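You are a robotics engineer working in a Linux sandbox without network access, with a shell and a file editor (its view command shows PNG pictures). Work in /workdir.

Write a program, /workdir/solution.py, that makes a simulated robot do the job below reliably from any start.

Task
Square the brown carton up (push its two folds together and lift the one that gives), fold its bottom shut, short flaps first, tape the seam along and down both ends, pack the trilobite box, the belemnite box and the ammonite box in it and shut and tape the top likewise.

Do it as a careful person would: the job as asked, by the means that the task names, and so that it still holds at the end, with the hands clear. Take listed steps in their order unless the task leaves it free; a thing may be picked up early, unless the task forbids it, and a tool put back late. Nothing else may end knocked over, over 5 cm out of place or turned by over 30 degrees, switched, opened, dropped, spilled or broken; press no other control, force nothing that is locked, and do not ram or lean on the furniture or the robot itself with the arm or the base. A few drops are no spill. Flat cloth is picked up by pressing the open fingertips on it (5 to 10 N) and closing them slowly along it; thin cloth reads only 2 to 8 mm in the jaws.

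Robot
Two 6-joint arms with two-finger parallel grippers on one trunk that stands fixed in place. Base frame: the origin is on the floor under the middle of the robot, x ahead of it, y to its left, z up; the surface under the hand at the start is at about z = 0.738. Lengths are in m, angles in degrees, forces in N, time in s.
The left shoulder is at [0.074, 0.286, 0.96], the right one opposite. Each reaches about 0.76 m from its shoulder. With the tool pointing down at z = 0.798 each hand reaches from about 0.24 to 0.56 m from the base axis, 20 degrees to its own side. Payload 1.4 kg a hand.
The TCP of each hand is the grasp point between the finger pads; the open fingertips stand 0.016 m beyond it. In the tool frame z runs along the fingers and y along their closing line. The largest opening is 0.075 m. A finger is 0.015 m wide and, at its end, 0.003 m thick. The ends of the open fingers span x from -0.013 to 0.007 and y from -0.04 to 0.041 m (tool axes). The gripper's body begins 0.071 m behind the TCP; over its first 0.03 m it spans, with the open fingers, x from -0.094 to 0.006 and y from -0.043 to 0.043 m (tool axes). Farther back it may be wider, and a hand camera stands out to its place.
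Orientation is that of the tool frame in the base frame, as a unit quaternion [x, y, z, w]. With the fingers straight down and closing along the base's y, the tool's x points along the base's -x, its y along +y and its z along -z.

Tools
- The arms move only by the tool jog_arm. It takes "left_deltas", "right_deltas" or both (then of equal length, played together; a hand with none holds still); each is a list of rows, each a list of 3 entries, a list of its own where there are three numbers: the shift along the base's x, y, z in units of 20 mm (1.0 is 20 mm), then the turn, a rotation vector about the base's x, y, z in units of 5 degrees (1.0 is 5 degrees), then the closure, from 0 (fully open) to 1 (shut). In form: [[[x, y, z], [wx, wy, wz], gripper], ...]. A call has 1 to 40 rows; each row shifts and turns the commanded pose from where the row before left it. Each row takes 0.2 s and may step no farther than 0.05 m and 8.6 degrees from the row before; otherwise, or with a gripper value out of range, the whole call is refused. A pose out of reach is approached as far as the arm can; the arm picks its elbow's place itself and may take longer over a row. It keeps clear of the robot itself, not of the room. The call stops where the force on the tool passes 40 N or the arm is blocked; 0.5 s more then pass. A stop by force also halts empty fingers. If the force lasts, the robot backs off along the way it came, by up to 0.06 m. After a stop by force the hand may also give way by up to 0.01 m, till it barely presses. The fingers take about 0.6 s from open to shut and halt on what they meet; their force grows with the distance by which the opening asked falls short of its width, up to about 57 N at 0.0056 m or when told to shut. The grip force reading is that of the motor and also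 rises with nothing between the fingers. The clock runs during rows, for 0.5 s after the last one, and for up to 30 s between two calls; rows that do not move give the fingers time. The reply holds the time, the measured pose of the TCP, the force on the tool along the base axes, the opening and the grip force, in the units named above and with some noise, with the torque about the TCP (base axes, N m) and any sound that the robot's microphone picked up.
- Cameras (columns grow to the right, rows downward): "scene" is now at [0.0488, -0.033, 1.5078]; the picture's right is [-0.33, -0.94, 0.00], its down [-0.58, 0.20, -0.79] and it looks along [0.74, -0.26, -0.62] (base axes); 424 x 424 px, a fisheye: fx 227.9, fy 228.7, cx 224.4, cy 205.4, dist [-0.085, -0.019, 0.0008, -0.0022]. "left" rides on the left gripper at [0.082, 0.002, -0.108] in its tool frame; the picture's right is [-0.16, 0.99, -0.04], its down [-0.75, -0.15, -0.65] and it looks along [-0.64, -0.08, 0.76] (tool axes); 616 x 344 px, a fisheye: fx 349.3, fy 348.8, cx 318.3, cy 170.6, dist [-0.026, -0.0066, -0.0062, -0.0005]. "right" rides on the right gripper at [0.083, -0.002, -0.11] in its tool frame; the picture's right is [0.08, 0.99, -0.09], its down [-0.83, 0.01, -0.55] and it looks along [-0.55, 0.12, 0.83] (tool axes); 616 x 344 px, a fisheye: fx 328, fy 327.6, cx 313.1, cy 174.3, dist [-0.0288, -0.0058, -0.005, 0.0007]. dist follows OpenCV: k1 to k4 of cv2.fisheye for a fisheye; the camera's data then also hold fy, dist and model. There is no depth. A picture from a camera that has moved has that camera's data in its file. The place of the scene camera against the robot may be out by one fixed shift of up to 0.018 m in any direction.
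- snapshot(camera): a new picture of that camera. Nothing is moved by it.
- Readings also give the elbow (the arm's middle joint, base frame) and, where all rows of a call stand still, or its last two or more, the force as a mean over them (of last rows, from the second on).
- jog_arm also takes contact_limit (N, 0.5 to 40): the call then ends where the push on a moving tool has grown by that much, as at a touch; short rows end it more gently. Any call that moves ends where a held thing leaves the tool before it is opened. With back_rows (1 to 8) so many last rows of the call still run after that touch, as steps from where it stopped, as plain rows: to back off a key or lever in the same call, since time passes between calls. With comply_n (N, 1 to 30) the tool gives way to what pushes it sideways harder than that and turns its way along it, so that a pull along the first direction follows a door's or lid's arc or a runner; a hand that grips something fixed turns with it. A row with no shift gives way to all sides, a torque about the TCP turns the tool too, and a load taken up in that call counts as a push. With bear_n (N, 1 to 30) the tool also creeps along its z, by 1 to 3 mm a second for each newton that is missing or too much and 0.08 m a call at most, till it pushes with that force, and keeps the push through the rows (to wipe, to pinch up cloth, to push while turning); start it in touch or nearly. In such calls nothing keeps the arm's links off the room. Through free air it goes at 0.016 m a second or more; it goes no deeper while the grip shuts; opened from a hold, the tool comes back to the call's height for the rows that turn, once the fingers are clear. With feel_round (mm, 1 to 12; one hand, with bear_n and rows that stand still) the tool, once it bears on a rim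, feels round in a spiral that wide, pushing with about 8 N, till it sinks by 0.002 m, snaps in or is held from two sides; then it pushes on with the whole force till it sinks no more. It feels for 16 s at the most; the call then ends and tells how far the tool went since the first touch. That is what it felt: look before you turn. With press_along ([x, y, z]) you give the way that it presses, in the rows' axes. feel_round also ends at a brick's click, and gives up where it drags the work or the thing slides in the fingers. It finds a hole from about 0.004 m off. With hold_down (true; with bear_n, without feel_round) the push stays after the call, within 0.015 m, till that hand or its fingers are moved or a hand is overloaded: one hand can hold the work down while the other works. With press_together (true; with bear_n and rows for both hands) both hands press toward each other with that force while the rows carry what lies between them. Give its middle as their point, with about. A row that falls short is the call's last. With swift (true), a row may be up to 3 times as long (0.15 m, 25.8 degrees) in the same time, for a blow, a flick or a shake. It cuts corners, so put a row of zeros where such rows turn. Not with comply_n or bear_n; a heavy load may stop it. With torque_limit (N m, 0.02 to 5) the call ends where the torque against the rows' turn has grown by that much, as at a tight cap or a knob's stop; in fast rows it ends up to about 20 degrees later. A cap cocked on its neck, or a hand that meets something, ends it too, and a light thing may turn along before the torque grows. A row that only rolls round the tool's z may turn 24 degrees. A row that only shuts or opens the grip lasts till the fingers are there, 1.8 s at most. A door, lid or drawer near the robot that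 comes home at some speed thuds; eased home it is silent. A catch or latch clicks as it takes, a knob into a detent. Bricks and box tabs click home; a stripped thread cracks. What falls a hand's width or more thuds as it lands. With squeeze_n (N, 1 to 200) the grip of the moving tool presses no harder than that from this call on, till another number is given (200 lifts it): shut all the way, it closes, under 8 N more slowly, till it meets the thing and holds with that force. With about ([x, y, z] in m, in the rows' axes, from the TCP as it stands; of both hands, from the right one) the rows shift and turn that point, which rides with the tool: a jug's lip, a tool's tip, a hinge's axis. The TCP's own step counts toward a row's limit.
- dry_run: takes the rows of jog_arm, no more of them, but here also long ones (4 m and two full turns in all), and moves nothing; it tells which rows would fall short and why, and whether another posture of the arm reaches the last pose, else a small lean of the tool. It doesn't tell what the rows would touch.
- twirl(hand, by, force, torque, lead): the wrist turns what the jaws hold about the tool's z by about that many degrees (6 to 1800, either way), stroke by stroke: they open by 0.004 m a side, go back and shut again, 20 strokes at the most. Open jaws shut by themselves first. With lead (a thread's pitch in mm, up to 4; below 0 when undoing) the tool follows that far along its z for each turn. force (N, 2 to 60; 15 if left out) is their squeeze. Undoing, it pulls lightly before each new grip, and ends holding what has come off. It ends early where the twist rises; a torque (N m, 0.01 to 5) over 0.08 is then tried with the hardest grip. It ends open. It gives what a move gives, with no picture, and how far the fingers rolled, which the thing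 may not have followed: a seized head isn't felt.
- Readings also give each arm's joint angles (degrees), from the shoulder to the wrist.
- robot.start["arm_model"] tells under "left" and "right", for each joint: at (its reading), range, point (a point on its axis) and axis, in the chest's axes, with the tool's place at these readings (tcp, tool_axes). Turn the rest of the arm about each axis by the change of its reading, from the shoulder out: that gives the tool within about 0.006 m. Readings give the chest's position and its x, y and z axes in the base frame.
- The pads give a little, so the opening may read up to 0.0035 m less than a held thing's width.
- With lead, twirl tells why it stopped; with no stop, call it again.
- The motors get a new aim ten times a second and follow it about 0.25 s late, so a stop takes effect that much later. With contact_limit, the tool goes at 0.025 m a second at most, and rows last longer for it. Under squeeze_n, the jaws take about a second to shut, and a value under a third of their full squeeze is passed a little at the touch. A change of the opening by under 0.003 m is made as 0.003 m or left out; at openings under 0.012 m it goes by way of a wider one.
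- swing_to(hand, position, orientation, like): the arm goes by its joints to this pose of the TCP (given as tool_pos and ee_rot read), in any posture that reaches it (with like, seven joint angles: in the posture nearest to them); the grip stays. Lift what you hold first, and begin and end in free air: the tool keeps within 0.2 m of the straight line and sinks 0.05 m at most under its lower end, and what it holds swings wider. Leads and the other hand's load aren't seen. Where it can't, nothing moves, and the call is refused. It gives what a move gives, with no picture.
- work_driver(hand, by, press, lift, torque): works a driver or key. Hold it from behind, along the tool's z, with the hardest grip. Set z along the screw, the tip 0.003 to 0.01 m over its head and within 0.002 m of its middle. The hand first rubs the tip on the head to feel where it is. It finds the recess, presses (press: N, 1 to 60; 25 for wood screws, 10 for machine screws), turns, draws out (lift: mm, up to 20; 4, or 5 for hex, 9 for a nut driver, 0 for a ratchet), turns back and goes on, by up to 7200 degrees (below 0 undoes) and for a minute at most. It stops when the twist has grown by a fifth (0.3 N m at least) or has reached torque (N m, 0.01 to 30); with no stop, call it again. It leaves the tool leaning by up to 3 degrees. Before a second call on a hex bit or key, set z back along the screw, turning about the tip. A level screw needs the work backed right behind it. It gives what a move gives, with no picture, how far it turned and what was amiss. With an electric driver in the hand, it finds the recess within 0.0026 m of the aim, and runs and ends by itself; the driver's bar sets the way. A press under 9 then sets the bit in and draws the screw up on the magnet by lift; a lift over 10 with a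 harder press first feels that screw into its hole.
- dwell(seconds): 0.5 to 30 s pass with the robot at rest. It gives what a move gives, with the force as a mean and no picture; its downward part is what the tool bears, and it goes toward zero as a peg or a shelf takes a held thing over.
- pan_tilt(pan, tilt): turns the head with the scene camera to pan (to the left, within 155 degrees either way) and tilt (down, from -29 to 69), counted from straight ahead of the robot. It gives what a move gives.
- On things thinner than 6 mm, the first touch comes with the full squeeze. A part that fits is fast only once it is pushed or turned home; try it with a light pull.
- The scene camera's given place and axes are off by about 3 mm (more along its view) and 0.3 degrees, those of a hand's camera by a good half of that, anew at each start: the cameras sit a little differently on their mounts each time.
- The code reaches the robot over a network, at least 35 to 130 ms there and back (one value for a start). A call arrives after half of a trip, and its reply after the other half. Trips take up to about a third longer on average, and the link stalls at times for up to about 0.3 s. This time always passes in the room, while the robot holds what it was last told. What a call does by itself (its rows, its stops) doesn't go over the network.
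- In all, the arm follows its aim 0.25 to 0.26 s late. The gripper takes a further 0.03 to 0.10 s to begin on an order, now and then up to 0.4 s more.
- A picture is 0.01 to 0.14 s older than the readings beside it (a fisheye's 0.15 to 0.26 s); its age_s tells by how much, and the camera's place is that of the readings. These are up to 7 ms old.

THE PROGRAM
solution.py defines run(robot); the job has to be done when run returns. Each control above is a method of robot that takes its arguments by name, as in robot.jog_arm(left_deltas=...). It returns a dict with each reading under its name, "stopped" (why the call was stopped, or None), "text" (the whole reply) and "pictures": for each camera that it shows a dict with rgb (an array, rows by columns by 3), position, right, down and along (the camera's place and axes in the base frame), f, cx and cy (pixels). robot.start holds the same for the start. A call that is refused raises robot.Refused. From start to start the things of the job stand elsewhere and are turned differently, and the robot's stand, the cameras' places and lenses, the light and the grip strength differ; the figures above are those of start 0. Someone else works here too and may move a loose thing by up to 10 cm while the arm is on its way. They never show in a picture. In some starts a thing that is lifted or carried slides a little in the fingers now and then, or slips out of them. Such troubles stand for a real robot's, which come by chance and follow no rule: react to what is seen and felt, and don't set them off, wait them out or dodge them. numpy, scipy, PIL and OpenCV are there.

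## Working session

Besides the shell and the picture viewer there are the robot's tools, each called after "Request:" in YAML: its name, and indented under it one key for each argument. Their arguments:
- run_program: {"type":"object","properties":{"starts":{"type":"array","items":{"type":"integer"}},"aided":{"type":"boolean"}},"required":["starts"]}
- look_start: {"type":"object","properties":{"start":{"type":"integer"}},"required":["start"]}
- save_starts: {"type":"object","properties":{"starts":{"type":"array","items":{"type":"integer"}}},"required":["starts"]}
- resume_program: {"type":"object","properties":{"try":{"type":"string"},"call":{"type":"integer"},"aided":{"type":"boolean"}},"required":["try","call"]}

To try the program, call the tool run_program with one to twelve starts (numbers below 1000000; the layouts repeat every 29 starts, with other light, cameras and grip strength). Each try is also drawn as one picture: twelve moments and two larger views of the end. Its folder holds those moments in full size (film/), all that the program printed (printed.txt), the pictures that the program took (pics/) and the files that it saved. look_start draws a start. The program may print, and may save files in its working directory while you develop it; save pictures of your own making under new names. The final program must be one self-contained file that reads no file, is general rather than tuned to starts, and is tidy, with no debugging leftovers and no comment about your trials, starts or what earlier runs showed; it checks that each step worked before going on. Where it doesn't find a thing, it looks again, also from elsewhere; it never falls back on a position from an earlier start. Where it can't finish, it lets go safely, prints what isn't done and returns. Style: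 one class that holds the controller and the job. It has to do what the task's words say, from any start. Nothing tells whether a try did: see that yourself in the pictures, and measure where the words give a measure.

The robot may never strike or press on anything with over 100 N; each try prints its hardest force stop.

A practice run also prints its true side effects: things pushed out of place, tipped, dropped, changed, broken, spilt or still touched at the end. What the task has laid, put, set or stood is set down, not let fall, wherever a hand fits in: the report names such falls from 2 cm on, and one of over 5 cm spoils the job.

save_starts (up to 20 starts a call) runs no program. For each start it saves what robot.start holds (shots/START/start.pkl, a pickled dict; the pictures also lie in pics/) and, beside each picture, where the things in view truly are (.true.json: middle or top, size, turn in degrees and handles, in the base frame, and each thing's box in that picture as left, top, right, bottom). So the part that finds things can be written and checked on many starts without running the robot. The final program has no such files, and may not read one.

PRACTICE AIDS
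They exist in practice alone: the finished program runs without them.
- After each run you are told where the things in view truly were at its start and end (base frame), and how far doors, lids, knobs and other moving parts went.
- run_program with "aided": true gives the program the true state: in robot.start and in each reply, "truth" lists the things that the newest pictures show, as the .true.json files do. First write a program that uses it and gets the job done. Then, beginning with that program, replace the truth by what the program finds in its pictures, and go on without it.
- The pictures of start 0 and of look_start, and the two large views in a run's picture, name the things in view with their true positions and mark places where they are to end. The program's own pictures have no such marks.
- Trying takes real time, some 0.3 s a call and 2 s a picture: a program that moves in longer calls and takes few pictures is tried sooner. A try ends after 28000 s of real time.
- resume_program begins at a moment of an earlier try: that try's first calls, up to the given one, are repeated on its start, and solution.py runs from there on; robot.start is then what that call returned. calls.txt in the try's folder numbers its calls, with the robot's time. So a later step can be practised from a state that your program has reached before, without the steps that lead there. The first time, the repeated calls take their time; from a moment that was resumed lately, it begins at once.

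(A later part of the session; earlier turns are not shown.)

View /tmp/a.png

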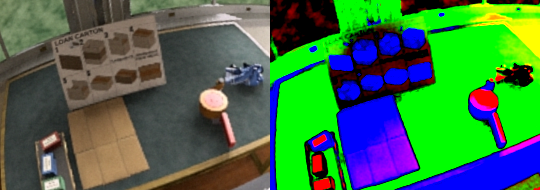

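```bash
cd /workdir && wc -l src/*.py && cat src/n_look.py
```

```text
  147 src/a_head.py
  130 src/b_shapes.py
  192 src/c_sight.py
   39 src/d_ways.py
  259 src/m_motion.py
  234 src/n_look.py
  287 src/o_carton.py
  294 src/p_tape.py
  173 src/q_pack.py
 1755 total

    # ------------------------------------------------------------------ sight

    def look(self, camera="scene"):
        return self.prepare(camera, self.call("snapshot", camera=camera)["pictures"][camera])

    def prepare(self, camera, picture):
        """A view from where the camera truly is, in which the arms are marked."""
        view = dict(view_of(picture), camera=camera)
        if camera == "scene":
            view["mount"] = view["position"]
        else:
            p, axes = np.array(self.reading[camera + "_tool_pos"]), from_quaternion(self.reading[camera + "_ee_rot"])
            view["mount"], view["joints"] = ((view["position"] - p) @ axes, axes.T @ view["axes"]), self.joints(camera)
        self.set_camera(view)
        clear = 1 - silhouette(view, [(STAND[0] + y * Y, STAND[1], STAND[2] * [1, 0.1, 1])
                                      for y in np.arange(-0.42, 0.43, 0.07) if camera == "scene"])
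        for hand in SIDE:
            centres, radii = self.balls(hand, *self.pose(hand), self.width(hand))
            limbs = np.linspace(centres[-1], [centres[-5], shoulder(hand) - 0.06 * Z], 12).reshape(-1, 3)
            centres, radii = np.vstack([centres, limbs]), np.r_[radii, [0.038] * 24] + (0.005 if hand == camera else 0.012)
            ahead = (centres - view["position"]) @ view["axes"]
            for pixel, radius, q in zip(project(view, centres), radii, ahead):
                if q[2] > radius:
                    cv2.circle(clear, (int(pixel[0]), int(pixel[1])), int(view["focus"][0] * radius / np.linalg.norm(q)) + 1, 0, -1)
        view["clear"] = clear * (cv2.blur(view["rgb"].max(-1), (5, 5)) > 14)
        classify(view, self.table, self.brown)
        return view

    def set_camera(self, view):
        if view["camera"] == "scene":
            view["position"] = view["mount"] + self.sight
        else:
            p, axes = self.true_pose(view["camera"], view["joints"])
            view["position"], view["axes"] = p + axes @ (view["mount"][0] + self.bracket[view["camera"]]), axes @ view["mount"][1]
        return view

    def places(self, step=0.02, turns=range(0, 360, 15), near=None, reach=0.13):
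        """Places to search: all over the table, or near one."""
        low, high = ([0.2, -0.85], [0.72, 0.42]) if near is None else (near[:2] - reach, near[:2] + reach)
        return grid(np.arange(low[0], high[0], step), np.arange(low[1], high[1], step), [self.table], turns)

    def spot_flat(self, view):
        """The place of the flat carton's middle, and how well it matches."""
        felt = sample(view["felt"] * view["clear"], project(view, MAP + self.table * Z)) > 0.5
        felt = cv2.medianBlur(felt.astype(np.uint8), 13)
        places = self.places(0.02, range(-60, 120, 8))
        places = places[on_map(cv2.fillConvexPoly(felt, cv2.convexHull(cv2.findNonZero(felt)), 1), places) > 0.5]
        place, score = home_in(view, [(view["card"], grid(np.linspace(-0.1, 0.1, 4), np.linspace(-0.155, 0.155, 5), [0.01])),
                                      (view["card"], border(0.104, 0.158, 0.01)), (view["felt"], border(0.134, 0.188))], places)
        return trace(view, place, 0.024), score

    def spot_gun(self, view):
        """The place under the gun's middle, and how well it matches."""
        thing, lift = np.max([view["card"], view["red"], view["glare"], (1 - view["felt"]) / 2], 0), GUN_HEIGHT * Z
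        handle = HANDLE + lift + grid(np.linspace(-0.052, 0.045, 6), [0], [0.008])
        around = np.vstack([handle[:5] + 0.034 * Y, handle[:5] - 0.034 * Y, handle[:1] - 0.03 * X, ring(ROLL + lift, 0.09)[[2, 3, 7, 8]]])
        probes = [(spread(view["red"], 3), handle), (thing, ring(ROLL + lift, 0.046)), (1 - thing, around)]
        place, score = home_in(view, probes, self.places(0.015, range(-60, 121, 10)))
        fitted = fit(view, (2 * thing - 1) * view["clear"], lambda p: placed(p + [0, 0, GUN_HEIGHT, 0], GUN), place, [0.004, 0.004, 0, 2])[0]
        return (fitted if np.linalg.norm(fitted[:2] - place[:2]) < 0.025 else place), score

    def spot_hub(self, view):
        """The gun's place from its red handle and hub in a view from close by, and how well it matches."""
        handle, hub = HANDLE + grid(np.linspace(-0.02, 0.055, 5), [0], [GUN_HEIGHT + 0.014]), ROLL + (GUN_HEIGHT + 0.026) * Z
        red = np.maximum(view["red"], view["glare"])
        probes = [(red, handle), (red, ring(hub, 0.027)), (1 - view["red"], ring(hub, 0.047)),
                  (1 - red, np.vstack([handle[:4] + 0.022 * Y, handle[:4] - 0.022 * Y, ring(hub, 0.066)]))]
        place, score = home_in(view, probes, self.places(0.008, self.gun[3] + np.arange(-20, 21, 5), self.gun, 0.04))
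        return fit(view, (red + view["red"] / 2 - 0.75) * view["clear"], lambda p: placed(p + [0, 0, GUN_HEIGHT, 0], RED_PARTS), place,
                   [0.002, 0.002, 0, 1])[0], score

    def spot_leaflet(self, view):
        across = np.linspace(-0.195, 0.195, 9)
        sides = grid([0.0, 0.02], [-0.23, 0.23], [0])
        paper = view["paper"] * (1 - spread(silhouette(view, self.obstacles["carton"] + self.obstacles["gun"]), 3))
        return home_in(view, [(paper, grid([0.005], across, [0.008])), (1 - view["felt"], grid([0.03], across, [0.09])),
                              (view["felt"] + view["paper"] - paper, np.vstack([grid([-0.009], across, [0]), sides]))],
                       grid(np.arange(0.44, 0.86, 0.007), np.arange(-0.55, 0.2, 0.025), [self.table], range(-36, 37, 4)))

    def spot_board(self, view):
        lids = np.array(list(self.boxes.values()))[:, :2]
        start = np.r_[lids.mean(0), self.table, heading(np.linalg.svd(lids - lids.mean(0))[2][1])]
        others = silhouette(view, sum((self.obstacles[name] for name in ("carton", *self.boxes)), []))
        return home_in(dict(view, clear=view["clear"] * (1 - others)),
                       [(view["card"], border(0.057, 0.136, 0.012)), (view["felt"], border(0.074, 0.152))],
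                       self.places(0.006, start[3] + np.arange(-15, 16, 3), start, 0.02))[0]

    def spot_boxes(self, view, centre, reach, step):
        """The places of the lids at this height and their labels' lengths, by the boxes' names."""
        found = {}
        for place, length, tint in labels(view, centre, reach, step):
            likeness = {name: tint @ unit(colour) for name, colour in SPECIMENS.items()}
            name = max(likeness, key=likeness.get)
            if likeness[name] > max(0.45 * np.linalg.norm(SPECIMENS[name]), 0.7 * np.linalg.norm(tint), found.get(name, [0])[0]):
                found[name] = likeness[name], place, length
        return {name: value[1:] for name, value in found.items()}

    def vantages(self, hand, target, count):
        """Poses, as unlike as may be, from which a hand's camera overlooks a target."""
        gaze = unit([-0.58, 0, 0.81])
        for steep, near in ((0.72, 0.32), (0.64, 0.35), (0.56, 0.38), (0.48, 0.44), (0.4, 0.55)):
            stances = np.vstack([STANCES[STANCES @ gaze @ Z < -steep]] * 2)
            poses = target - stances @ CAMERA - stances @ gaze * np.repeat([near, near + 0.09], len(stances) // 2)[:, None]
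            q = inverse(hand, poses, stances)
            able = np.nonzero((joint_margin(q) > 10) & (np.abs(q[:, [0, 5]]).max(1) < 65))[0]
            if len(able) > 40:
                break
        ease = self.ease(hand, poses[able] - 0.03 * Z, stances[able], TCP, (), opening=OPENING)
        able = able[ease > ease.max() - 0.1]
        unlike = np.linalg.norm((q[able, None] - q[able]) * [1, 1, 1, 1, 1, 0.3], axis=-1)
        picks = [unlike.sum(1).argmax()]
        while len(picks) < count:
            picks.append(unlike[picks].min(0).argmax())
        return [(poses[i], stances[i]) for i in sorted(able[picks], key=lambda i: q[i, 4])]

    def calibrate(self, views, place):
        """Find the errors of both arms and of the scene camera from their views of the flat carton; False if too few show it."""
        spreads = np.r_[0.02, 0.02, 0.01, 3, [0.008] * 3, ([0.8, 0.7, 0.7, 4, 1.2, 2] + [0.002] * 3 + [0.0013] * 3) * 2]

        def misfit(guess):
            values, misfits = guess * spreads, [guess]
            self.carton, self.sight = place + values[:4], values[4:7]
            for hand, own in zip(SIDE, values[7:].reshape(2, 12)):
                home = shoulder(hand) + 0.25 * X
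                self.offset[hand], self.shift[hand], self.bracket[hand] = own[:6], TCP, own[9:]
                self.shift[hand] = own[6:9] + home - self.true_pose(hand, inverse(hand, home, DOWN))[0]
            for view, position, axes, firmness in fixes:
                self.set_camera(view)
                off = at(self.carton - [0, 0, 0, place[3]], position - place[:3]) - view["position"]
                misfits.append(firmness @ np.r_[off * 1000, turn_of(rot("z", values[3]) @ axes @ view["axes"].T)])
            return np.concatenate(misfits)

        guess = np.zeros(len(spreads))
        for reach in (0.064, 0.024):
            fixes = [(view, resect(self.set_camera(view), place, trace(view, place + (guess * spreads)[:4], reach))) for view in views]
            fixes = [(view, *fix) for view, fix in fixes if fix]
            guess = least_squares(misfit, guess, loss="soft_l1", f_scale=2.5, max_nfev=8, ftol=1e-3).x
        fair = np.abs(misfit(guess)[len(guess):]).reshape(-1, 6).max(1) < 6
        cameras = [fix[0]["camera"] for fix, fits in zip(fixes, fair) if fits]
        self.table = self.carton[2]
        return "scene" in cameras and min(map(cameras.count, SIDE)) > 2

    def take_stock(self, view):
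        """Note where the things and the free felt are; False if something isn't seen."""
        place, score = self.spot_flat(view)
        gun, gun_score = self.spot_gun(view)
        boxes = self.spot_boxes(view, np.array([0.45, 0.0, self.table + BOARD_HEIGHT + BOX_HEIGHT]), 0.45, 0.0015)
        if score < 0 or gun_score < 0.4 or len(boxes) < len(SPECIMENS):
            return False
        red, self.light, blue = np.median(sample(view["tint"], project(view, at(place, border(0.08, 0.12)))), 0)
        self.brown = red - blue
        classify(view, self.table, self.brown)
        self.set_carton(place)
        self.set_gun(gun)
        for name, (lid, _) in boxes.items():
            self.set_box(name, lid)
        self.obstacles.update(table=placed([0, 0, self.table, 0], TABLE), board=placed(self.spot_board(view), BOARD),
                              leaflet=placed(self.spot_leaflet(view)[0], LEAFLET))
        movable = spread(silhouette(view, self.obstacles["carton"] + self.obstacles["gun"]
                                    + placed(gun, [([0.11, -0.03, 0.03], np.eye(3), [0.045, 0.03, 0.03])])), 7)
        self.backdrop = spread((view["card"] > 0.3) * (1 - movable), 7)
        felt = sample(np.maximum(view["felt"] * view["clear"], movable), project(view, MAP + self.table * Z)) > 0.2
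        felt = cv2.medianBlur(felt.astype(np.uint8), 5)
        self.felt = (cv2.distanceTransform(felt, cv2.DIST_L2, 5) - cv2.distanceTransform(1 - felt, cv2.DIST_L2, 5)) * CELL
        return True

    def survey(self):
        """Find the things, and tie both arms and the scene camera to the flat carton."""
        for more, (pan, tilt) in enumerate(((-20, 58), (-10, 62), (-30, 54), (-15, 50))):
            self.rest(*SIDE, out=80 + 4 * more)
            self.call("pan_tilt", pan=pan, tilt=tilt)
            views = [self.look()]
            if not self.take_stock(views[0]):
                continue
            place = self.carton
            for hand in SIDE:
                for pose in self.vantages(hand, place[:3], 4 + more):
                    self.travel({hand: pose}, TCP, pause=3)
                    views.append(self.look(hand))
                self.rest(hand)
            if any(self.calibrate(views, place - [0, 0, 0, turn]) for turn in (0, 180)):
                place = self.carton
                if self.take_stock(views[0]):
                    return self.set_carton(place)
        raise Trouble("the carton, the boxes and the tape gun were not all found")

    def set_carton(self, place, **changes):
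        self.carton, self.form = np.array(place, float), self.form._replace(**changes)
        self.obstacles["carton"] = placed(self.carton, carton_shape(self.form))

    def set_gun(self, place):
        self.gun, self.obstacles["gun"] = place, placed(place + [0, 0, GUN_HEIGHT, 0], GUN)

    def set_box(self, name, place):
        self.boxes[name], self.obstacles[name] = place, placed(place, BOX)

    def match(self, view, place, form):
        """The place and form, near these, in which the carton fits the card in a scene view, and how well."""
        others = sum((self.obstacles.get(name, []) for name in ("gun", "board", *self.boxes)), [])
        weights = np.minimum(2 * view["card"] - 1, 1 - self.backdrop) * view["clear"] * (1 - spread(silhouette(view, others), 5))
        found = np.r_[place, form.skew]
        for _ in range(4):
            before = found
            found, quality = fit(view, weights, lambda p: placed(p, carton_shape(form._replace(skew=p[4]))), before,
                                 [0.008, 0.008, 0, 4, 8 * (form.rim == UPENDED and min(form.flaps[:2]) < 45)])
            if apart(found - before) < 0.01:
                break
        return found[:4], form._replace(skew=found[4]), quality

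    def track(self, view=None):
        """Look where the carton is; return how far that is from where it was thought to be."""
        before = self.carton
        place, form, quality = self.match(view or self.look(), before, self.form)
        self.set_carton(place, skew=form.skew)
        return apart(place - before)

    def is_open(self, view):
        """Whether one looks into the standing carton, which is darker inside than card that faces up."""
        mouth = at(self.carton, grid([-0.03, 0, 0.03], np.linspace(-0.08, 0.08, 9), [self.form.rim + FLAP]))
        return np.median(sample(view["tint"], project(view, mouth))) < self.light - 0.45

    def stripe(self, view, line):
        """How much the carton differs in tint from the card on either side, at those points of a line that are in view."""
        pixels = project(view, at(self.carton, line + grid([-0.048, -0.04, -0.008, 0.008, 0.04, 0.048], [0], [0])[:, None]))
        near, middle, far = sample(cv2.blur(view["tint"], (3, 3)), pixels).reshape(3, 2, -1, 3).mean(1)
        return np.linalg.norm([middle - near, middle - far], axis=-1).min(0)[sample(view["clear"], pixels).min(0) > 0.5]

    def room(self, places, outline, *skip):
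        """How far an outline at these places stays from the other things, and how far within the felt."""
        points = at_all(places, outline)
        boxes = [box for name, own in self.obstacles.items() if name not in ("table", *skip) for box in own]
        return (np.min([box_distance(points, box).min(1) for box in boxes], 0),
                on_map(self.felt + 1, points).min(1) - 1)
```

```bash
cd /workdir && cat src/c_sight.py
```

```text
# Pictures. A view is a picture with its camera's place, axes and lens.
def view_of(picture):
    u, _, v = np.linalg.svd(np.array([picture[key] for key in ("right", "down", "along")], float).T)
    return {"rgb": np.asarray(picture["rgb"], np.float32), "position": np.array(picture["position"], float),
            "axes": u @ v, "focus": np.array([picture["f"], picture["fy"]]),
            "middle": np.array([picture["cx"], picture["cy"]]), "lens": np.r_[picture["dist"][::-1], 1]}


def project(view, points):
    q = (points - view["position"]) @ view["axes"]
    radius = np.hypot(q[..., 0], q[..., 1]) + 1e-9
    angle = np.arctan2(radius, q[..., 2])
    bent = angle * np.polyval(view["lens"], np.minimum(angle, 1.2) ** 2)
    return q[..., :2] * (bent / radius)[..., None] * view["focus"] + view["middle"]


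def ground(view, pixels, z):
    """Where the rays through these pixels reach the height z."""
    m = (pixels - view["middle"]) / view["focus"]
    angle = bent = np.linalg.norm(m, axis=-1, keepdims=True) + 1e-9
    for _ in range(8):
        angle = bent / np.polyval(view["lens"], np.minimum(angle, 1.2) ** 2)
    rays = np.concatenate([m * np.sin(angle) / bent, np.cos(angle)], -1) @ view["axes"].T
    return view["position"] + rays * ((z - view["position"][2]) / rays[..., 2])[..., None]


def sample(image, pixels):
    """An image's values at these pixels; 0 outside it."""
    flat = pixels.reshape(-1, 2).astype(np.float32)
    rows = np.resize(flat, (len(flat) // 512 + 1, 512, 2))
    values = cv2.remap(image.astype(np.float32), rows, None, cv2.INTER_LINEAR)
    return values.reshape(-1, *image.shape[2:])[:len(flat)].reshape(pixels.shape[:-1] + image.shape[2:])


def on_map(image, points):
    return sample(image, (points[..., 1::-1] - MAP[0, 0, 1::-1]) / CELL)


def spread(image, size):
    return cv2.dilate(image.astype(np.float32), cv2.getStructuringElement(cv2.MORPH_ELLIPSE, (size, size)))


def ramp(value, low, high):
    return np.clip((value - low) / (high - low), 0, 1)


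def silhouette(view, boxes, corner=0, zoom=1, shape=None):
    mask = np.zeros(shape or view["rgb"].shape[:2], np.uint8)
    for outline in project(view, np.array([centre + (CORNERS * half) @ axes.T for centre, axes, half in boxes]).reshape(-1, 8, 3)):
        hull = cv2.convexHull(np.round(((outline - corner + 0.5) * zoom - 0.5) * 16).astype(np.int32))
        cv2.fillConvexPoly(mask, hull, 1, cv2.LINE_8, 4)
    return mask


def classify(view, table, brown):
    """Add to a view how much each pixel looks like felt, card, red plastic, paper or glare, from 0 to 1."""
    rgb = view["rgb"] + 8
    spots = project(view, grid(np.arange(0.25, 0.62, 0.01), np.arange(-0.7, 0.3, 0.01), [table]))
    colours = sample(np.log(cv2.blur(rgb, (3, 3))), np.vstack([view["middle"], spots[sample(view["clear"], spots) > 0.99]]))
    redness = colours @ [1.2, -1, 0]
    felt = np.median(colours[redness <= np.percentile(redness, 40)], 0)
    for _ in range(3):
        off = colours - felt
        felt = np.median([felt, *colours[(np.ptp(off, axis=1) < 0.12) & (np.abs(off.mean(1)) < 0.4)]], 0)
    tint = np.log(cv2.GaussianBlur(rgb, (0, 0), 0.6)) - felt
    red, blue, bright = tint[..., 0] - tint[..., 1], tint[..., 2] - tint[..., 1], tint.mean(-1)
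    warmth = rgb[..., 0] - 1.2 * np.exp(felt[0] - felt[2]) * rgb[..., 2]
    view["tint"] = off = tint
    for _ in range(4):
        view["felt"] = ramp(np.linalg.norm(np.diff(off), axis=-1), 0.2, 0.1) * ramp(np.abs(off.mean(-1)), 0.7, 0.45)
        weight = (view["felt"] * view["clear"])[..., None] * np.ones(3, np.float32)
        off = tint - cv2.blur(tint * weight, (31, 31)) / (cv2.blur(weight, (31, 31)) + 0.1)
    view["card"] = spread(ramp(red - blue, 0.6 * brown, 0.75 * brown), 3) * ramp(warmth / np.maximum(spread(warmth, 3), 5), 0.15, 0.85)
    view["red"] = ramp(np.log(rgb[..., 0] * rgb[..., 1:].min(-1) / rgb[..., 1] ** 2), 0.08, 0.24)
    view["paper"], view["glare"] = ramp(bright, 0.35, 0.7), ramp(rgb.min(-1), 195, 225)


def search(view, probes, places):
    """The place at which the probes (an image and points of the thing, each) read most, and its score, 1 at best."""
    readings = [sample(np.dstack([(2 * image - 1) * view["clear"], view["clear"]]), project(view, at_all(places, points))).mean(1)
                for image, points in probes]
    readings = np.array([reading[:, 0] / (0.15 + 0.85 * reading[:, 1]) for reading in readings])
    scores = (readings.mean(0) + readings.min(0)) / 2
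    return places[scores.argmax()], scores.max()


def home_in(view, probes, places):
    for step in (0.008, 0.003, 0.001):
        place, score = search(view, probes, places)
        places = place + grid(*[np.arange(-2, 3) * step] * 2, [0], np.arange(-2, 3) * step * 400)
    return search(view, probes, places)


def fit(view, weights, shape, start, steps):
    """The parameters whose shape covers most weight, and the share that this is of all the weight around it."""
    cols, rows, width, height = cv2.boundingRect(spread(silhouette(view, shape(start)), 81).astype(np.uint8))
    window = cv2.resize(weights[rows:rows + height, cols:cols + width].astype(np.float32), None, fx=3, fy=3)

    def covered(parameters):
        return window[silhouette(view, shape(parameters), (cols, rows), 3, window.shape) > 0]

    best, moves = np.array(start, float), np.diag(steps)[np.nonzero(steps)]
    most = covered(best).sum()
    for scale in 0.5 ** np.arange(6):
        for _ in range(8):
            before = most
            for move in np.vstack([moves, -moves]) * scale:
                gain = covered(best + move).sum()
                if gain > most:
                    best, most = best + move, gain
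            if most == before:
                break
    return best, most / (window[window > 0].sum() + 500)


def trace(view, near, reach):
    """The place, near this one, where the flat carton's outline best follows steps from bright to dark."""
    points, normals = flat_outline()
    light = np.dstack([np.log(cv2.blur(view["rgb"][..., 0] + 8, (3, 3))), view["clear"]])
    for step in (0.008, 0.0035):
        span, reach = np.arange(-reach, reach + 0.001, step), 0.0105
        places = near + grid(span, span, [0], np.arange(-2, 3) * step * 300)
        inner, outer = (sample(light, project(view, at_all(places, points + side * normals))) for side in (-step, step))
        near = least(places, (inner[..., 1] * outer[..., 1] * (0.3 - ramp(inner[..., 0] - outer[..., 0], 0.1, 0.6))).sum(1))
    return near


def edge_pixels(view, points, normals, reach):
    """Where a bright face gives way to dark near these points of its outline, the way out there, and which show it."""
    pixels = project(view, points)
    out = unit(project(view, points + 0.002 * normals) - pixels)
    offsets = np.arange(-reach - 4, reach + 4.1, 0.5)
    lines = pixels[:, None] + offsets[:, None] * out[:, None]
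    light, clear = sample(cv2.GaussianBlur(view["rgb"][..., 0], (0, 0), 0.6), lines), sample(view["clear"], lines)
    light = np.maximum(light, 0.55 * light[:, :4].mean(1, keepdims=True))
    drop = (light[:, 4:-12] - light[:, 12:-4]) * clear[:, 14:-2] * np.linspace(1, 0.5, len(offsets) - 16)
    around = drop.argmax(1)[:, None] + np.arange(2, 15)
    profile = np.take_along_axis(light, around, 1)
    slope = np.maximum(-np.diff(profile), 0) ** 2 + 1e-6
    found = pixels + out * ((offsets[around[:, 1:]] - 0.25) * slope).sum(1, keepdims=True) / slope.sum(1, keepdims=True)
    return found, out, (np.take_along_axis(clear, around, 1).min(1) > 0.99) & (profile[:, -1] < 0.7 * profile[:, 0])


def resect(view, place, shown):
    """The camera's pose from the flat carton that lies at a place and seems to lie at another, and how firmly that fixes it."""
    points, normals = flat_outline()
    points, normals, turn = at(place, points), normals @ frame(place)[1].T, rot("z", place[3] - shown[3])
    position, axes = place[:3] + turn @ (view["position"] - shown[:3]), turn @ view["axes"]

    def moved(by):
        return dict(view, position=position + by[:3] / 1000, axes=turn_by(by[3:6]) @ axes)

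    def misfit(by):
        off = ((project(moved(by), points[seen]) - pixels[seen]) * out[seen]).sum(1) + by[6]
        return np.r_[by / [30, 30, 30, 5, 5, 5, 0.5], off / (1 + (4 * off / reach) ** 2) ** 0.4]

    change = np.zeros(7)
    for reach in (3, 2) if view["camera"] == "scene" else (14, 10, 6, 3, 2):
        pixels, out, seen = edge_pixels(moved(change), points, normals, reach)
        result = least_squares(misfit, change, max_nfev=15)
        change = result.x
    if (np.abs(result.fun[7:]) < 0.5).sum() < max(35, 0.85 * seen.sum()):
        return None
    doubt = np.linalg.inv(result.jac.T @ result.jac)[:6, :6] + np.diag([1.2] * 3 + [0.25] * 3) ** 2
    return moved(change)["position"], moved(change)["axes"], np.linalg.inv(np.linalg.cholesky(doubt))


def labels(view, centre, reach, step):
    """The white labels that lie at the height of this centre and near it: place, length and tint of each one's frame."""
    span = np.arange(-reach, reach, step)
    pixels = project(view, centre + grid(span, span, [0])).reshape(len(span), -1, 2)
    light = sample(view["rgb"].min(-1), pixels)
    closing = np.ones((int(0.007 / step) | 1,) * 2)
    white = cv2.morphologyEx(light, cv2.MORPH_CLOSE, closing)
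    white = cv2.morphologyEx(white, cv2.MORPH_OPEN, cv2.getStructuringElement(cv2.MORPH_ELLIPSE, (int(0.012 / step) | 1,) * 2))
    white = (white > 0.76 * spread(white, int(0.024 / step) | 1)) & (white > 90)
    found = []
    for contour in cv2.findContours(white.astype(np.uint8), cv2.RETR_LIST, cv2.CHAIN_APPROX_NONE)[0]:
        m = cv2.moments(contour)
        if m["m00"] * step ** 2 < 0.0008:
            continue
        spreads, ways = np.linalg.eigh(np.array([[m["mu02"], m["mu11"]], [m["mu11"], m["mu20"]]]) / m["m00"])
        width, length = (np.sqrt(12 * spreads) + 1) * step
        if 0.045 < length < 0.08 and 1.3 < length / width < 2.6 and m["m00"] > 0.9 * 12 * np.sqrt(spreads.prod()):
            middle = centre + np.array([m["m01"], m["m10"], 0]) / m["m00"] * step - [reach, reach, 0]
            place = np.r_[middle, wrap(heading(ways[:, 1]), 180)]
            lid, label = (np.median(sample(view["rgb"] + 8, project(view, at(place, border(length / 2 + d, width / 2 + d)))), 0)
                          for d in (0.006, -0.005))
            found.append((place, length, np.log(lid / label) - np.log(lid / label).mean()))
    return found
```

```bash
cd /workdir && cat src/a_head.py src/b_shapes.py src/d_ways.py
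```

```text
from collections import namedtuple
from contextlib import suppress

import cv2
import numpy as np
from scipy.optimize import least_squares

# The arms: lengths in m, angles in degrees, torques in N m.
SIDE = {"left": -1.0, "right": 1.0}
MATE = {"left": "right", "right": "left"}
UPPER_ARM, FOREARM, WRIST = 0.264, np.array([0.245, 0.0, 0.06]), 0.074
HAND = np.array([0.044, 0.0, 0.1663])
JOINT_LOW = np.array([-120, -40, 28, -85, 8, -116.0])
JOINT_HIGH = np.array([120, 112, 170, 85, 172, 116.0])
COMPLIANCE = np.array([0.72, 0.72, 0.72, 5.7, 5.7, 5.7])
FLEX = np.array([0.0, 0.06, 0.15, 0.45, 0.9, 0.9])
FRICTION = np.array([0.45, 1.1, 0.75, 0.75, 0.8, 0.6])
TIP = np.array([-0.003, 0.0, 0.016])
TCP = np.zeros(3)
CAMERA = np.array([0.082, 0.0, -0.109])
OPENING = 0.075
X, Y, Z = np.eye(3)


def rot(axis, degrees):
    """Rotation matrix (or an array of them) about a coordinate axis."""
    c, s = np.cos(np.radians(degrees)), np.sin(np.radians(degrees))
    i = "xyz".index(axis)
    j, k = (i + 1) % 3, (i + 2) % 3
    m = np.zeros(np.shape(degrees) + (3, 3))
    m[..., i, i], m[..., j, j], m[..., k, k], m[..., j, k], m[..., k, j] = 1, c, c, -s, s
    return m


DOWN = rot("y", 180)


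def turn_by(vector):
    return cv2.Rodrigues(np.radians(np.asarray(vector, float)))[0]


def turn_of(matrix):
    return np.degrees(cv2.Rodrigues(matrix)[0].ravel())


def from_quaternion(q):
    length = np.linalg.norm(q[:3]) + 1e-12
    return turn_by(np.asarray(q[:3]) / length * np.degrees(2 * np.arctan2(length, q[3])))


def unit(v):
    return np.asarray(v, float) / np.linalg.norm(v, axis=-1, keepdims=True)


def wrap(degrees, period=360):
    return (degrees + period / 2) % period - period / 2


def heading(v):
    return np.degrees(np.arctan2(v[1], v[0]))


def shoulder(hand):
    return np.array([0.06, -0.3 * SIDE[hand], 0.96])


def inverse(hand, p, axes):
    """Joint angles for tool poses."""
    side, fore = SIDE[hand], np.linalg.norm(FOREARM)
    w = p - axes @ HAND - shoulder(hand)
    yaw = np.degrees(np.arctan2(w[..., 1], w[..., 0]))
    m = rot("z", -yaw) @ axes @ rot("y", -90)
    pitch = np.arctan2(-m[..., 2, 0], m[..., 0, 0])
    r = np.hypot(w[..., 0], w[..., 1]) - 0.02 - WRIST * np.cos(pitch)
    z = w[..., 2] + WRIST * np.sin(pitch)
    cosine = (r * r + z * z - UPPER_ARM ** 2 - fore ** 2) / (2 * UPPER_ARM * fore)
    bend = np.arccos(np.clip(cosine, -1, 1)) - np.maximum(cosine - 1, 0)
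    lift = np.degrees(np.arctan2(r, z) - np.arctan2(fore * np.sin(bend), UPPER_ARM + fore * np.cos(bend)))
    elbow = np.degrees(bend + np.arctan2(FOREARM[2], FOREARM[0]))
    return np.stack([side * yaw, lift, elbow, np.degrees(pitch) - lift - elbow + 90,
                     90 - side * np.degrees(np.arcsin(np.clip(m[..., 1, 0], -1, 1))),
                     side * np.degrees(np.arctan2(-m[..., 1, 2], m[..., 1, 1]))], -1)


def forward(hand, q):
    """Tool position and axes, with a point on each joint and its axis."""
    side = SIDE[hand]
    plane = rot("z", side * q[0])
    wrist = plane @ rot("y", q[1] + q[2] + q[3] - 90)
    axes = wrist @ rot("z", -side * (q[4] - 90)) @ rot("x", side * q[5]) @ rot("y", 90)
    points = np.cumsum([shoulder(hand), 0.02 * plane[:, 0], plane @ rot("y", q[1]) @ Z * UPPER_ARM,
                        plane @ rot("y", q[1] + q[2] - 90) @ FOREARM, WRIST * wrist[:, 0], TCP], 0)
    hinges = np.array([side * Z, plane[:, 1], plane[:, 1], plane[:, 1], -side * wrist[:, 2], side * axes[:, 2]])
    return points[-1] + axes @ HAND, axes, points, hinges


def joint_margin(q):
    return np.minimum(q - JOINT_LOW, JOINT_HIGH - q).min(-1)


# Balls (x, y, z, radius in mm, tool axes) that fill a finger and the rest of a hand.
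FINGER_BALLS = np.array([[-9, 1, 12, 3], [3, 1, 12, 3], [-22, 3, -5, 6], [1, 3, -5, 6], [-38, 7, -25, 10],
                         [-20, 7, -25, 10], [-2, 7, -25, 10], [-52, 11, -43, 13], [-28, 11, -43, 13],
                         [-4, 11, -43, 13], [-83, 12, -56, 12]]) / 1000
HAND_BALLS = np.array([[x, y, -76, 15] for x in (-81, -44, -7) for y in (-31, 0, 31)]
                      + [[-44, 0, z, 31] for z in (-110, -140, -170)]
                      + [[x, 0, -124, 6] for x in (0, 25, 50)] + [[87, y, -120, 18] for y in (-8, 8)]) / 1000
STAND = (np.array([0.0, 0.0, 0.828]), np.eye(3), np.array([0.175, 0.46, 0.028]))
POST = (np.array([0.0, 0.0, 1.2]), np.eye(3), np.array([0.105, 0.1, 0.36]))


def arm_balls(hand, p, axes, opening=0.0, cargo=()):
    """Centres and radii of balls that fill the hand and the forearm in these poses; the fingertips come first."""
    q = inverse(hand, p, axes)
    finger = FINGER_BALLS + [0, opening / 2, 0, 0]
    balls = np.vstack([np.stack([finger, finger * [1, -1, 1, 1]], 1).reshape(-1, 4), HAND_BALLS, *cargo])
    plane = rot("z", SIDE[hand] * q[..., 0])
    link = plane @ rot("y", q[..., 1:4].sum(-1) - 90)
    knuckle = p - axes @ HAND
    wrist = knuckle - WRIST * link[..., 0]
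    elbow = shoulder(hand) + 0.02 * plane[..., 0] + (plane @ rot("y", q[..., 1]))[..., 2] * UPPER_ARM
    arm = np.stack([knuckle + 0.06 * link[..., 2]] + [wrist + (elbow - wrist) * k for k in (0, 0.25, 0.5, 0.75, 1)], -2)
    return (np.concatenate([p[..., None, :] + balls[:, :3] @ np.swapaxes(axes, -1, -2), arm], -2),
            np.r_[balls[:, 3], [0.04] * 6])


def box_distance(points, box):
    centre, axes, half = box
    d = np.abs((points - centre) @ axes) - half
    return np.linalg.norm(np.maximum(d, 0), axis=-1) + np.minimum(d.max(-1), 0)


def grid(*ranges):
    return np.stack(np.meshgrid(*ranges, indexing="ij"), -1).reshape(-1, len(ranges))


# Ways through the air: the level, against the higher end, to which both ends are first lifted; the bow upward and backward.
BOWS = [(-1, 0, 0), (-1, 0.03, 0), (-1, 0.06, 0), (-0.03, 0.03, 0), (-1, 0.1, 0), (-1, 0.06, 0.05), (0, 0.06, 0), (-1, 0.15, 0),
        (0.04, 0.04, 0), (-1, 0.15, 0.06), (0.04, 0.06, 0.06), (-1, 0.22, 0), (0.1, 0.04, 0), (-1, 0.22, 0.1), (0.16, 0.04, 0.04)]
# Small turns with their sizes, and a spread of the tool's orientations, from straight down to level.
TILTS, TILTED = map(np.array, zip(*[(turn_by(spin), np.linalg.norm(spin)) for spin in grid(*[range(-14, 15, 7)] * 3)]))
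NUDGES = np.array([turn_by(spin) for spin in grid(*[(-1.5, 0, 1.5)] * 3)])
STANCES = np.array([rot("z", way) @ rot("y", lean) @ rot("z", roll - way) @ DOWN for lean in range(0, 91, 8)
                    for way in np.arange(0, 360, 360 / int(1 + 40 * np.sin(np.radians(lean))))
                    for roll in range(0, 360, 15)])


# The things. The carton's x runs along its short walls and its y along its long walls, from the middle of its foot.
LONG, SHORT, WALL, FLAP, CARD = 0.2, 0.14, 0.091, 0.07, 0.0035
TUBE = WALL / 2 + FLAP + 0.001
UPENDED, UPRIGHT = WALL + FLAP + 0.001, WALL + CARD
FLAT = [(0.005 * Z, np.eye(3), np.array([TUBE - 0.001, (LONG + SHORT) / 2 - 0.002, 0.005]))]
FACES = {"left": Y, "right": -Y, "near": -X, "far": X}
CORNERS = np.array([[i, j, k] for i in (-1, 1) for j in (-1, 1) for k in (-1, 1)])
# The gun's x runs from its handle to its roller; z points up from its middle as it lies.
GUN_HEIGHT, GUN_WEIGHT = 0.029, 4.5
HANDLE, ROLL, ROLLER = np.array([[-0.092, -0.0175, 0], [0.034, 0.0075, 0], [0.141, -0.05, 0]])
GUN = [(HANDLE, np.eye(3), np.array([0.062, 0.011, 0.016])), (ROLLER, np.eye(3), np.array([0.011, 0.011, 0.027]))] + [
    (ROLL, rot("z", turn), np.array([0.052, 0.0215, 0.025])) for turn in (0, 45, 90, 135)]
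RED_PARTS = [(HANDLE, np.eye(3), np.array([0.062, 0.01, 0.016]))] + [
    (ROLL + 0.026 * Z, rot("z", turn), np.array([0.0365, 0.0098, 0.0002])) for turn in range(0, 180, 30)]
GUN_BALLS = np.array([[x, -0.0175, 0, 0.017] for x in (-0.138, -0.11, -0.08, -0.05)]
                     + [[0.034 + x, 0.0075 + y, 0, 0.028] for x in (-0.024, 0.024) for y in (-0.024, 0.024)]
                     + [[0.14, y, z, 0.014] for y in (-0.05, -0.025) for z in (-0.014, 0.014)])
LEAFLET = [(np.array([0.1, 0, 0.095]), rot("y", 18), np.array([0.065, 0.21, 0.15]))]
BOARD = [(0.007 * Z, np.eye(3), np.array([0.062, 0.14, 0.007]))]
TABLE = [(np.array([0.65, -0.2, -0.05]), np.eye(3), np.array([0.5, 1, 0.05]))]
# A box's place is the middle of its lid.
BOX_HEIGHT, BOARD_HEIGHT, BOX_WEIGHT = 0.036, 0.008, 1.1
BOX = [(-BOX_HEIGHT / 2 * Z, np.eye(3), np.array([0.04, 0.025, BOX_HEIGHT / 2]))]
SPECIMENS = {"trilobite": [-0.12, -0.02, 0.14], "belemnite": [-0.055, 0.1, -0.045], "ammonite": [0.26, -0.12, -0.14]}


def frame(place):
    """Origin and axes that belong to a place (x, y, z, heading)."""
    return np.array(place[:3], float), rot("z", place[3])


def at(place, *point):
    origin, axes = frame(place)
    return origin + np.squeeze(np.array(point, float)) @ axes.T


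def at_all(places, points):
    return places[:, None, :3] + points @ rot("z", -places[:, 3])


def placed(place, boxes):
    origin, axes = frame(place)
    return [(origin + axes @ centre, axes @ own, half) for centre, own, half in boxes]


def slab(start, end, across, half_width, half_thickness=0.002):
    along = unit(end - start)
    return ((start + end) / 2, np.stack([across, along, np.cross(across, along)], 1),
            np.array([half_width, np.linalg.norm(end - start) / 2, half_thickness]))


def folds(angle):
    """The folds of the lying carton, opened so far: lower left, lower right, upper right, upper left."""
    lower = np.array([[0, LONG / 2, CARD], [0, -LONG / 2, CARD]])
    return np.vstack([lower, lower[::-1] + SHORT * rot("x", -angle) @ -Y])


def lying_carton(angle, height):
    """Its four sides, with the open end toward the robot; the rim would stand at this height."""
    corners = folds(angle) + (height - UPENDED) / 2 * X
    return [slab(corners[i - 1], corners[i], X, (height + FLAP) / 2, CARD) for i in range(4)]


def wall(face, skew):
    """The middle of a wall's foot and its outward normal, where the short walls are so far from square."""
    normal, turn = FACES[face], rot("z", skew)
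    return (turn @ normal * SHORT / 2, normal) if normal[0] else (normal * LONG / 2, turn @ normal)


def flap_point(height, skew, face, angle, radius, out):
    """A point of an upper flap, bent in so far, of the standing carton with its rim at this height."""
    (foot, normal), c, s = wall(face, skew), np.cos(np.radians(angle)), np.sin(np.radians(angle))
    return foot + (height - CARD * abs(FACES[face][1])) * Z + radius * (c * Z - s * normal) + out * (c * normal + s * Z)


def standing_carton(height, flaps, skew):
    """Its four flaps, then its four walls, then its floor if it is upright."""
    tops, walls = [], []
    for face, angle in zip(FACES, flaps):
        across, half = np.cross(Z, wall(face, skew)[1]), (LONG if FACES[face][0] else SHORT) / 2
        tops.append(slab(*(flap_point(height, skew, face, angle, r, CARD / 2) for r in (0, FLAP)), across, half - 0.004))
        hinge = flap_point(height, skew, face, 0, 0, CARD / 2)
        walls.append(slab(hinge * [1, 1, 0], hinge, across, half))
    return tops + walls + [(CARD * Z, np.eye(3), np.array([SHORT / 2, LONG / 2, CARD]))] * (height == UPRIGHT)


# Flat, lying or standing; the height of the upper rim when it stands; the angles of the upper flaps; how far from square.
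Form = namedtuple("Form", "posture rim flaps skew")


def carton_shape(form):
    if form.posture == "standing":
        return standing_carton(form.rim, form.flaps, form.skew)
    return FLAT if form.posture == "flat" else lying_carton(90 + form.skew, form.rim)


def flat_outline():
    """Points on the outline of the flat carton's upper face, from its middle, and the outward normal at each."""
    middle, end = LONG / 2 - SHORT, -LONG / 2 - SHORT
    edges = [([-0.036, LONG / 2], [0.036, LONG / 2], Y), ([-0.039, end], [0.039, end], -Y)]
    for k in (-1, 1):
        edges += [([0.055 * k, LONG / 2 - CARD], [0.105 * k, LONG / 2 - CARD], Y),
                  ([0.055 * k, end + CARD], [0.108 * k, end + CARD], -Y),
                  ([(TUBE - CARD) * k, LONG / 2 - 0.012], [(TUBE - CARD) * k, middle + 0.012], k * X),
                  ([0.055 * k, middle + CARD], [0.105 * k, middle + CARD], -Y),
                  ([0.055 * k, middle - CARD], [0.105 * k, middle - CARD], Y),
                  ([TUBE * k, middle - 0.012], [TUBE * k, end + 0.012], k * X)]
    runs = [np.linspace(a, b, int(np.hypot(*np.subtract(a, b)) / 0.012) + 1) for a, b, _ in edges]
    points = np.vstack(runs)
    return (np.c_[points, np.interp(points[:, 1], [middle, LONG / 2], [2 * CARD + 0.005, 2 * CARD])] + SHORT / 2 * Y,
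            np.vstack([[edge[2]] * len(run) for edge, run in zip(edges, runs)]))


def ring(centre, radius, count=10):
    return centre + radius * rot("z", np.arange(count) * 360 / count)[:, :, 0]


def border(half_x, half_y, z=0.0, count=5):
    steps = np.linspace(-0.85, 0.85, count)
    return np.vstack([grid(steps * half_x, [-half_y, half_y], [z]), grid([-half_x, half_x], steps * half_y, [z])])


def apart(change):
    """About how far a thing's corners move with this change of its place."""
    return np.linalg.norm(np.r_[change[:2], change[3] / 700])


CELL = 0.005
MAP = grid(np.arange(170) * CELL + 0.05, np.arange(320) * CELL - 1.05, [0]).reshape(170, 320, 3)

# Ways to hold and to press. The best place for the work, which both hands reach well (x, y, heading):
IDEAL = np.array([0.45, -0.2, 0, 10])
# From this difference in tint on, the seam counts as taped.
TAPED = 0.07
# Where two fingertips squeeze the carton, by its posture or the height of its rim: half its size along x and y, height, force.
HUGS = {"flat": (0.095, 0.14, 0.011, 4), "lying": (0, LONG / 2 + CARD, 0.03, 3.5),
        UPENDED: (SHORT / 2 + CARD, LONG / 2 + CARD, 0.088, 3.5), UPRIGHT: (SHORT / 2 + CARD, LONG / 2 + CARD, 0.07, 6)}
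# A squeezing hand's twist, pitch, lean and roll, and the share of the carton's turn that it leaves out.
SQUEEZES = np.vstack([grid(range(-45, 46, 15), [0], (27, 38, 50, 62), range(0, 360, 45), (0, 0.5)),
                      grid(range(-30, 31, 30), (-45, -25, 25), (27, 42), range(0, 360, 90), (0, 0.5))])
# The tool's axes and its TCP in the gun's frame.
GRIPS = {"carrying": (rot("y", -12) @ DOWN, np.array([-0.062, -0.0175, -0.005])),
         "taping": (rot("y", -5) @ DOWN @ rot("z", 180), np.array([-0.045, -0.0175, -0.005]))}
# The point on the sloping backs of the shut fingers that presses on a flap's edge, and the corner where they end.
BACK, CORNER = np.array([[-0.025, 0, 0.001], [-0.012, 0, 0.016]])
# A hold on a box is the box's place, the hand's tilt sideways, its lean lengthways and how far from the middle it grips.
HOLDS = grid([0], [0], [0], (0, 180), (-24, -12, 0, 12, 24), (-53, -41, -29, -17, -5, 7, 19, 31, 43), (-0.016, 0))
STRAIGHT = (HOLDS[:, 4] == 0) & (HOLDS[:, 5] == -5) & (HOLDS[:, 6] < 0)
# The boxes go into the carton in a row: how far along it, and with which tilt.
SLOTS = {"trilobite": (-0.055, -20), "belemnite": (0.055, 20), "ammonite": (0, 0)}


def box_pose(hold, above=0.0):
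    turn = rot("z", hold[..., 3]) @ rot("x", hold[..., 4])
    return hold[..., :3] + turn[..., 0] * hold[..., 6:] - 0.015 * turn[..., 2] + above * Z, turn @ rot("y", hold[..., 5]) @ DOWN


def squeeze_axes(side, twist, pitch, lean, roll=0):
    return rot("z", twist) @ rot("y", pitch) @ rot("x", side * lean) @ rot("z", roll) @ DOWN


def least(places, cost):
    return places[np.argmin(cost)]


def lack(value, wanted):
    return np.maximum(wanted - value, 0)
```

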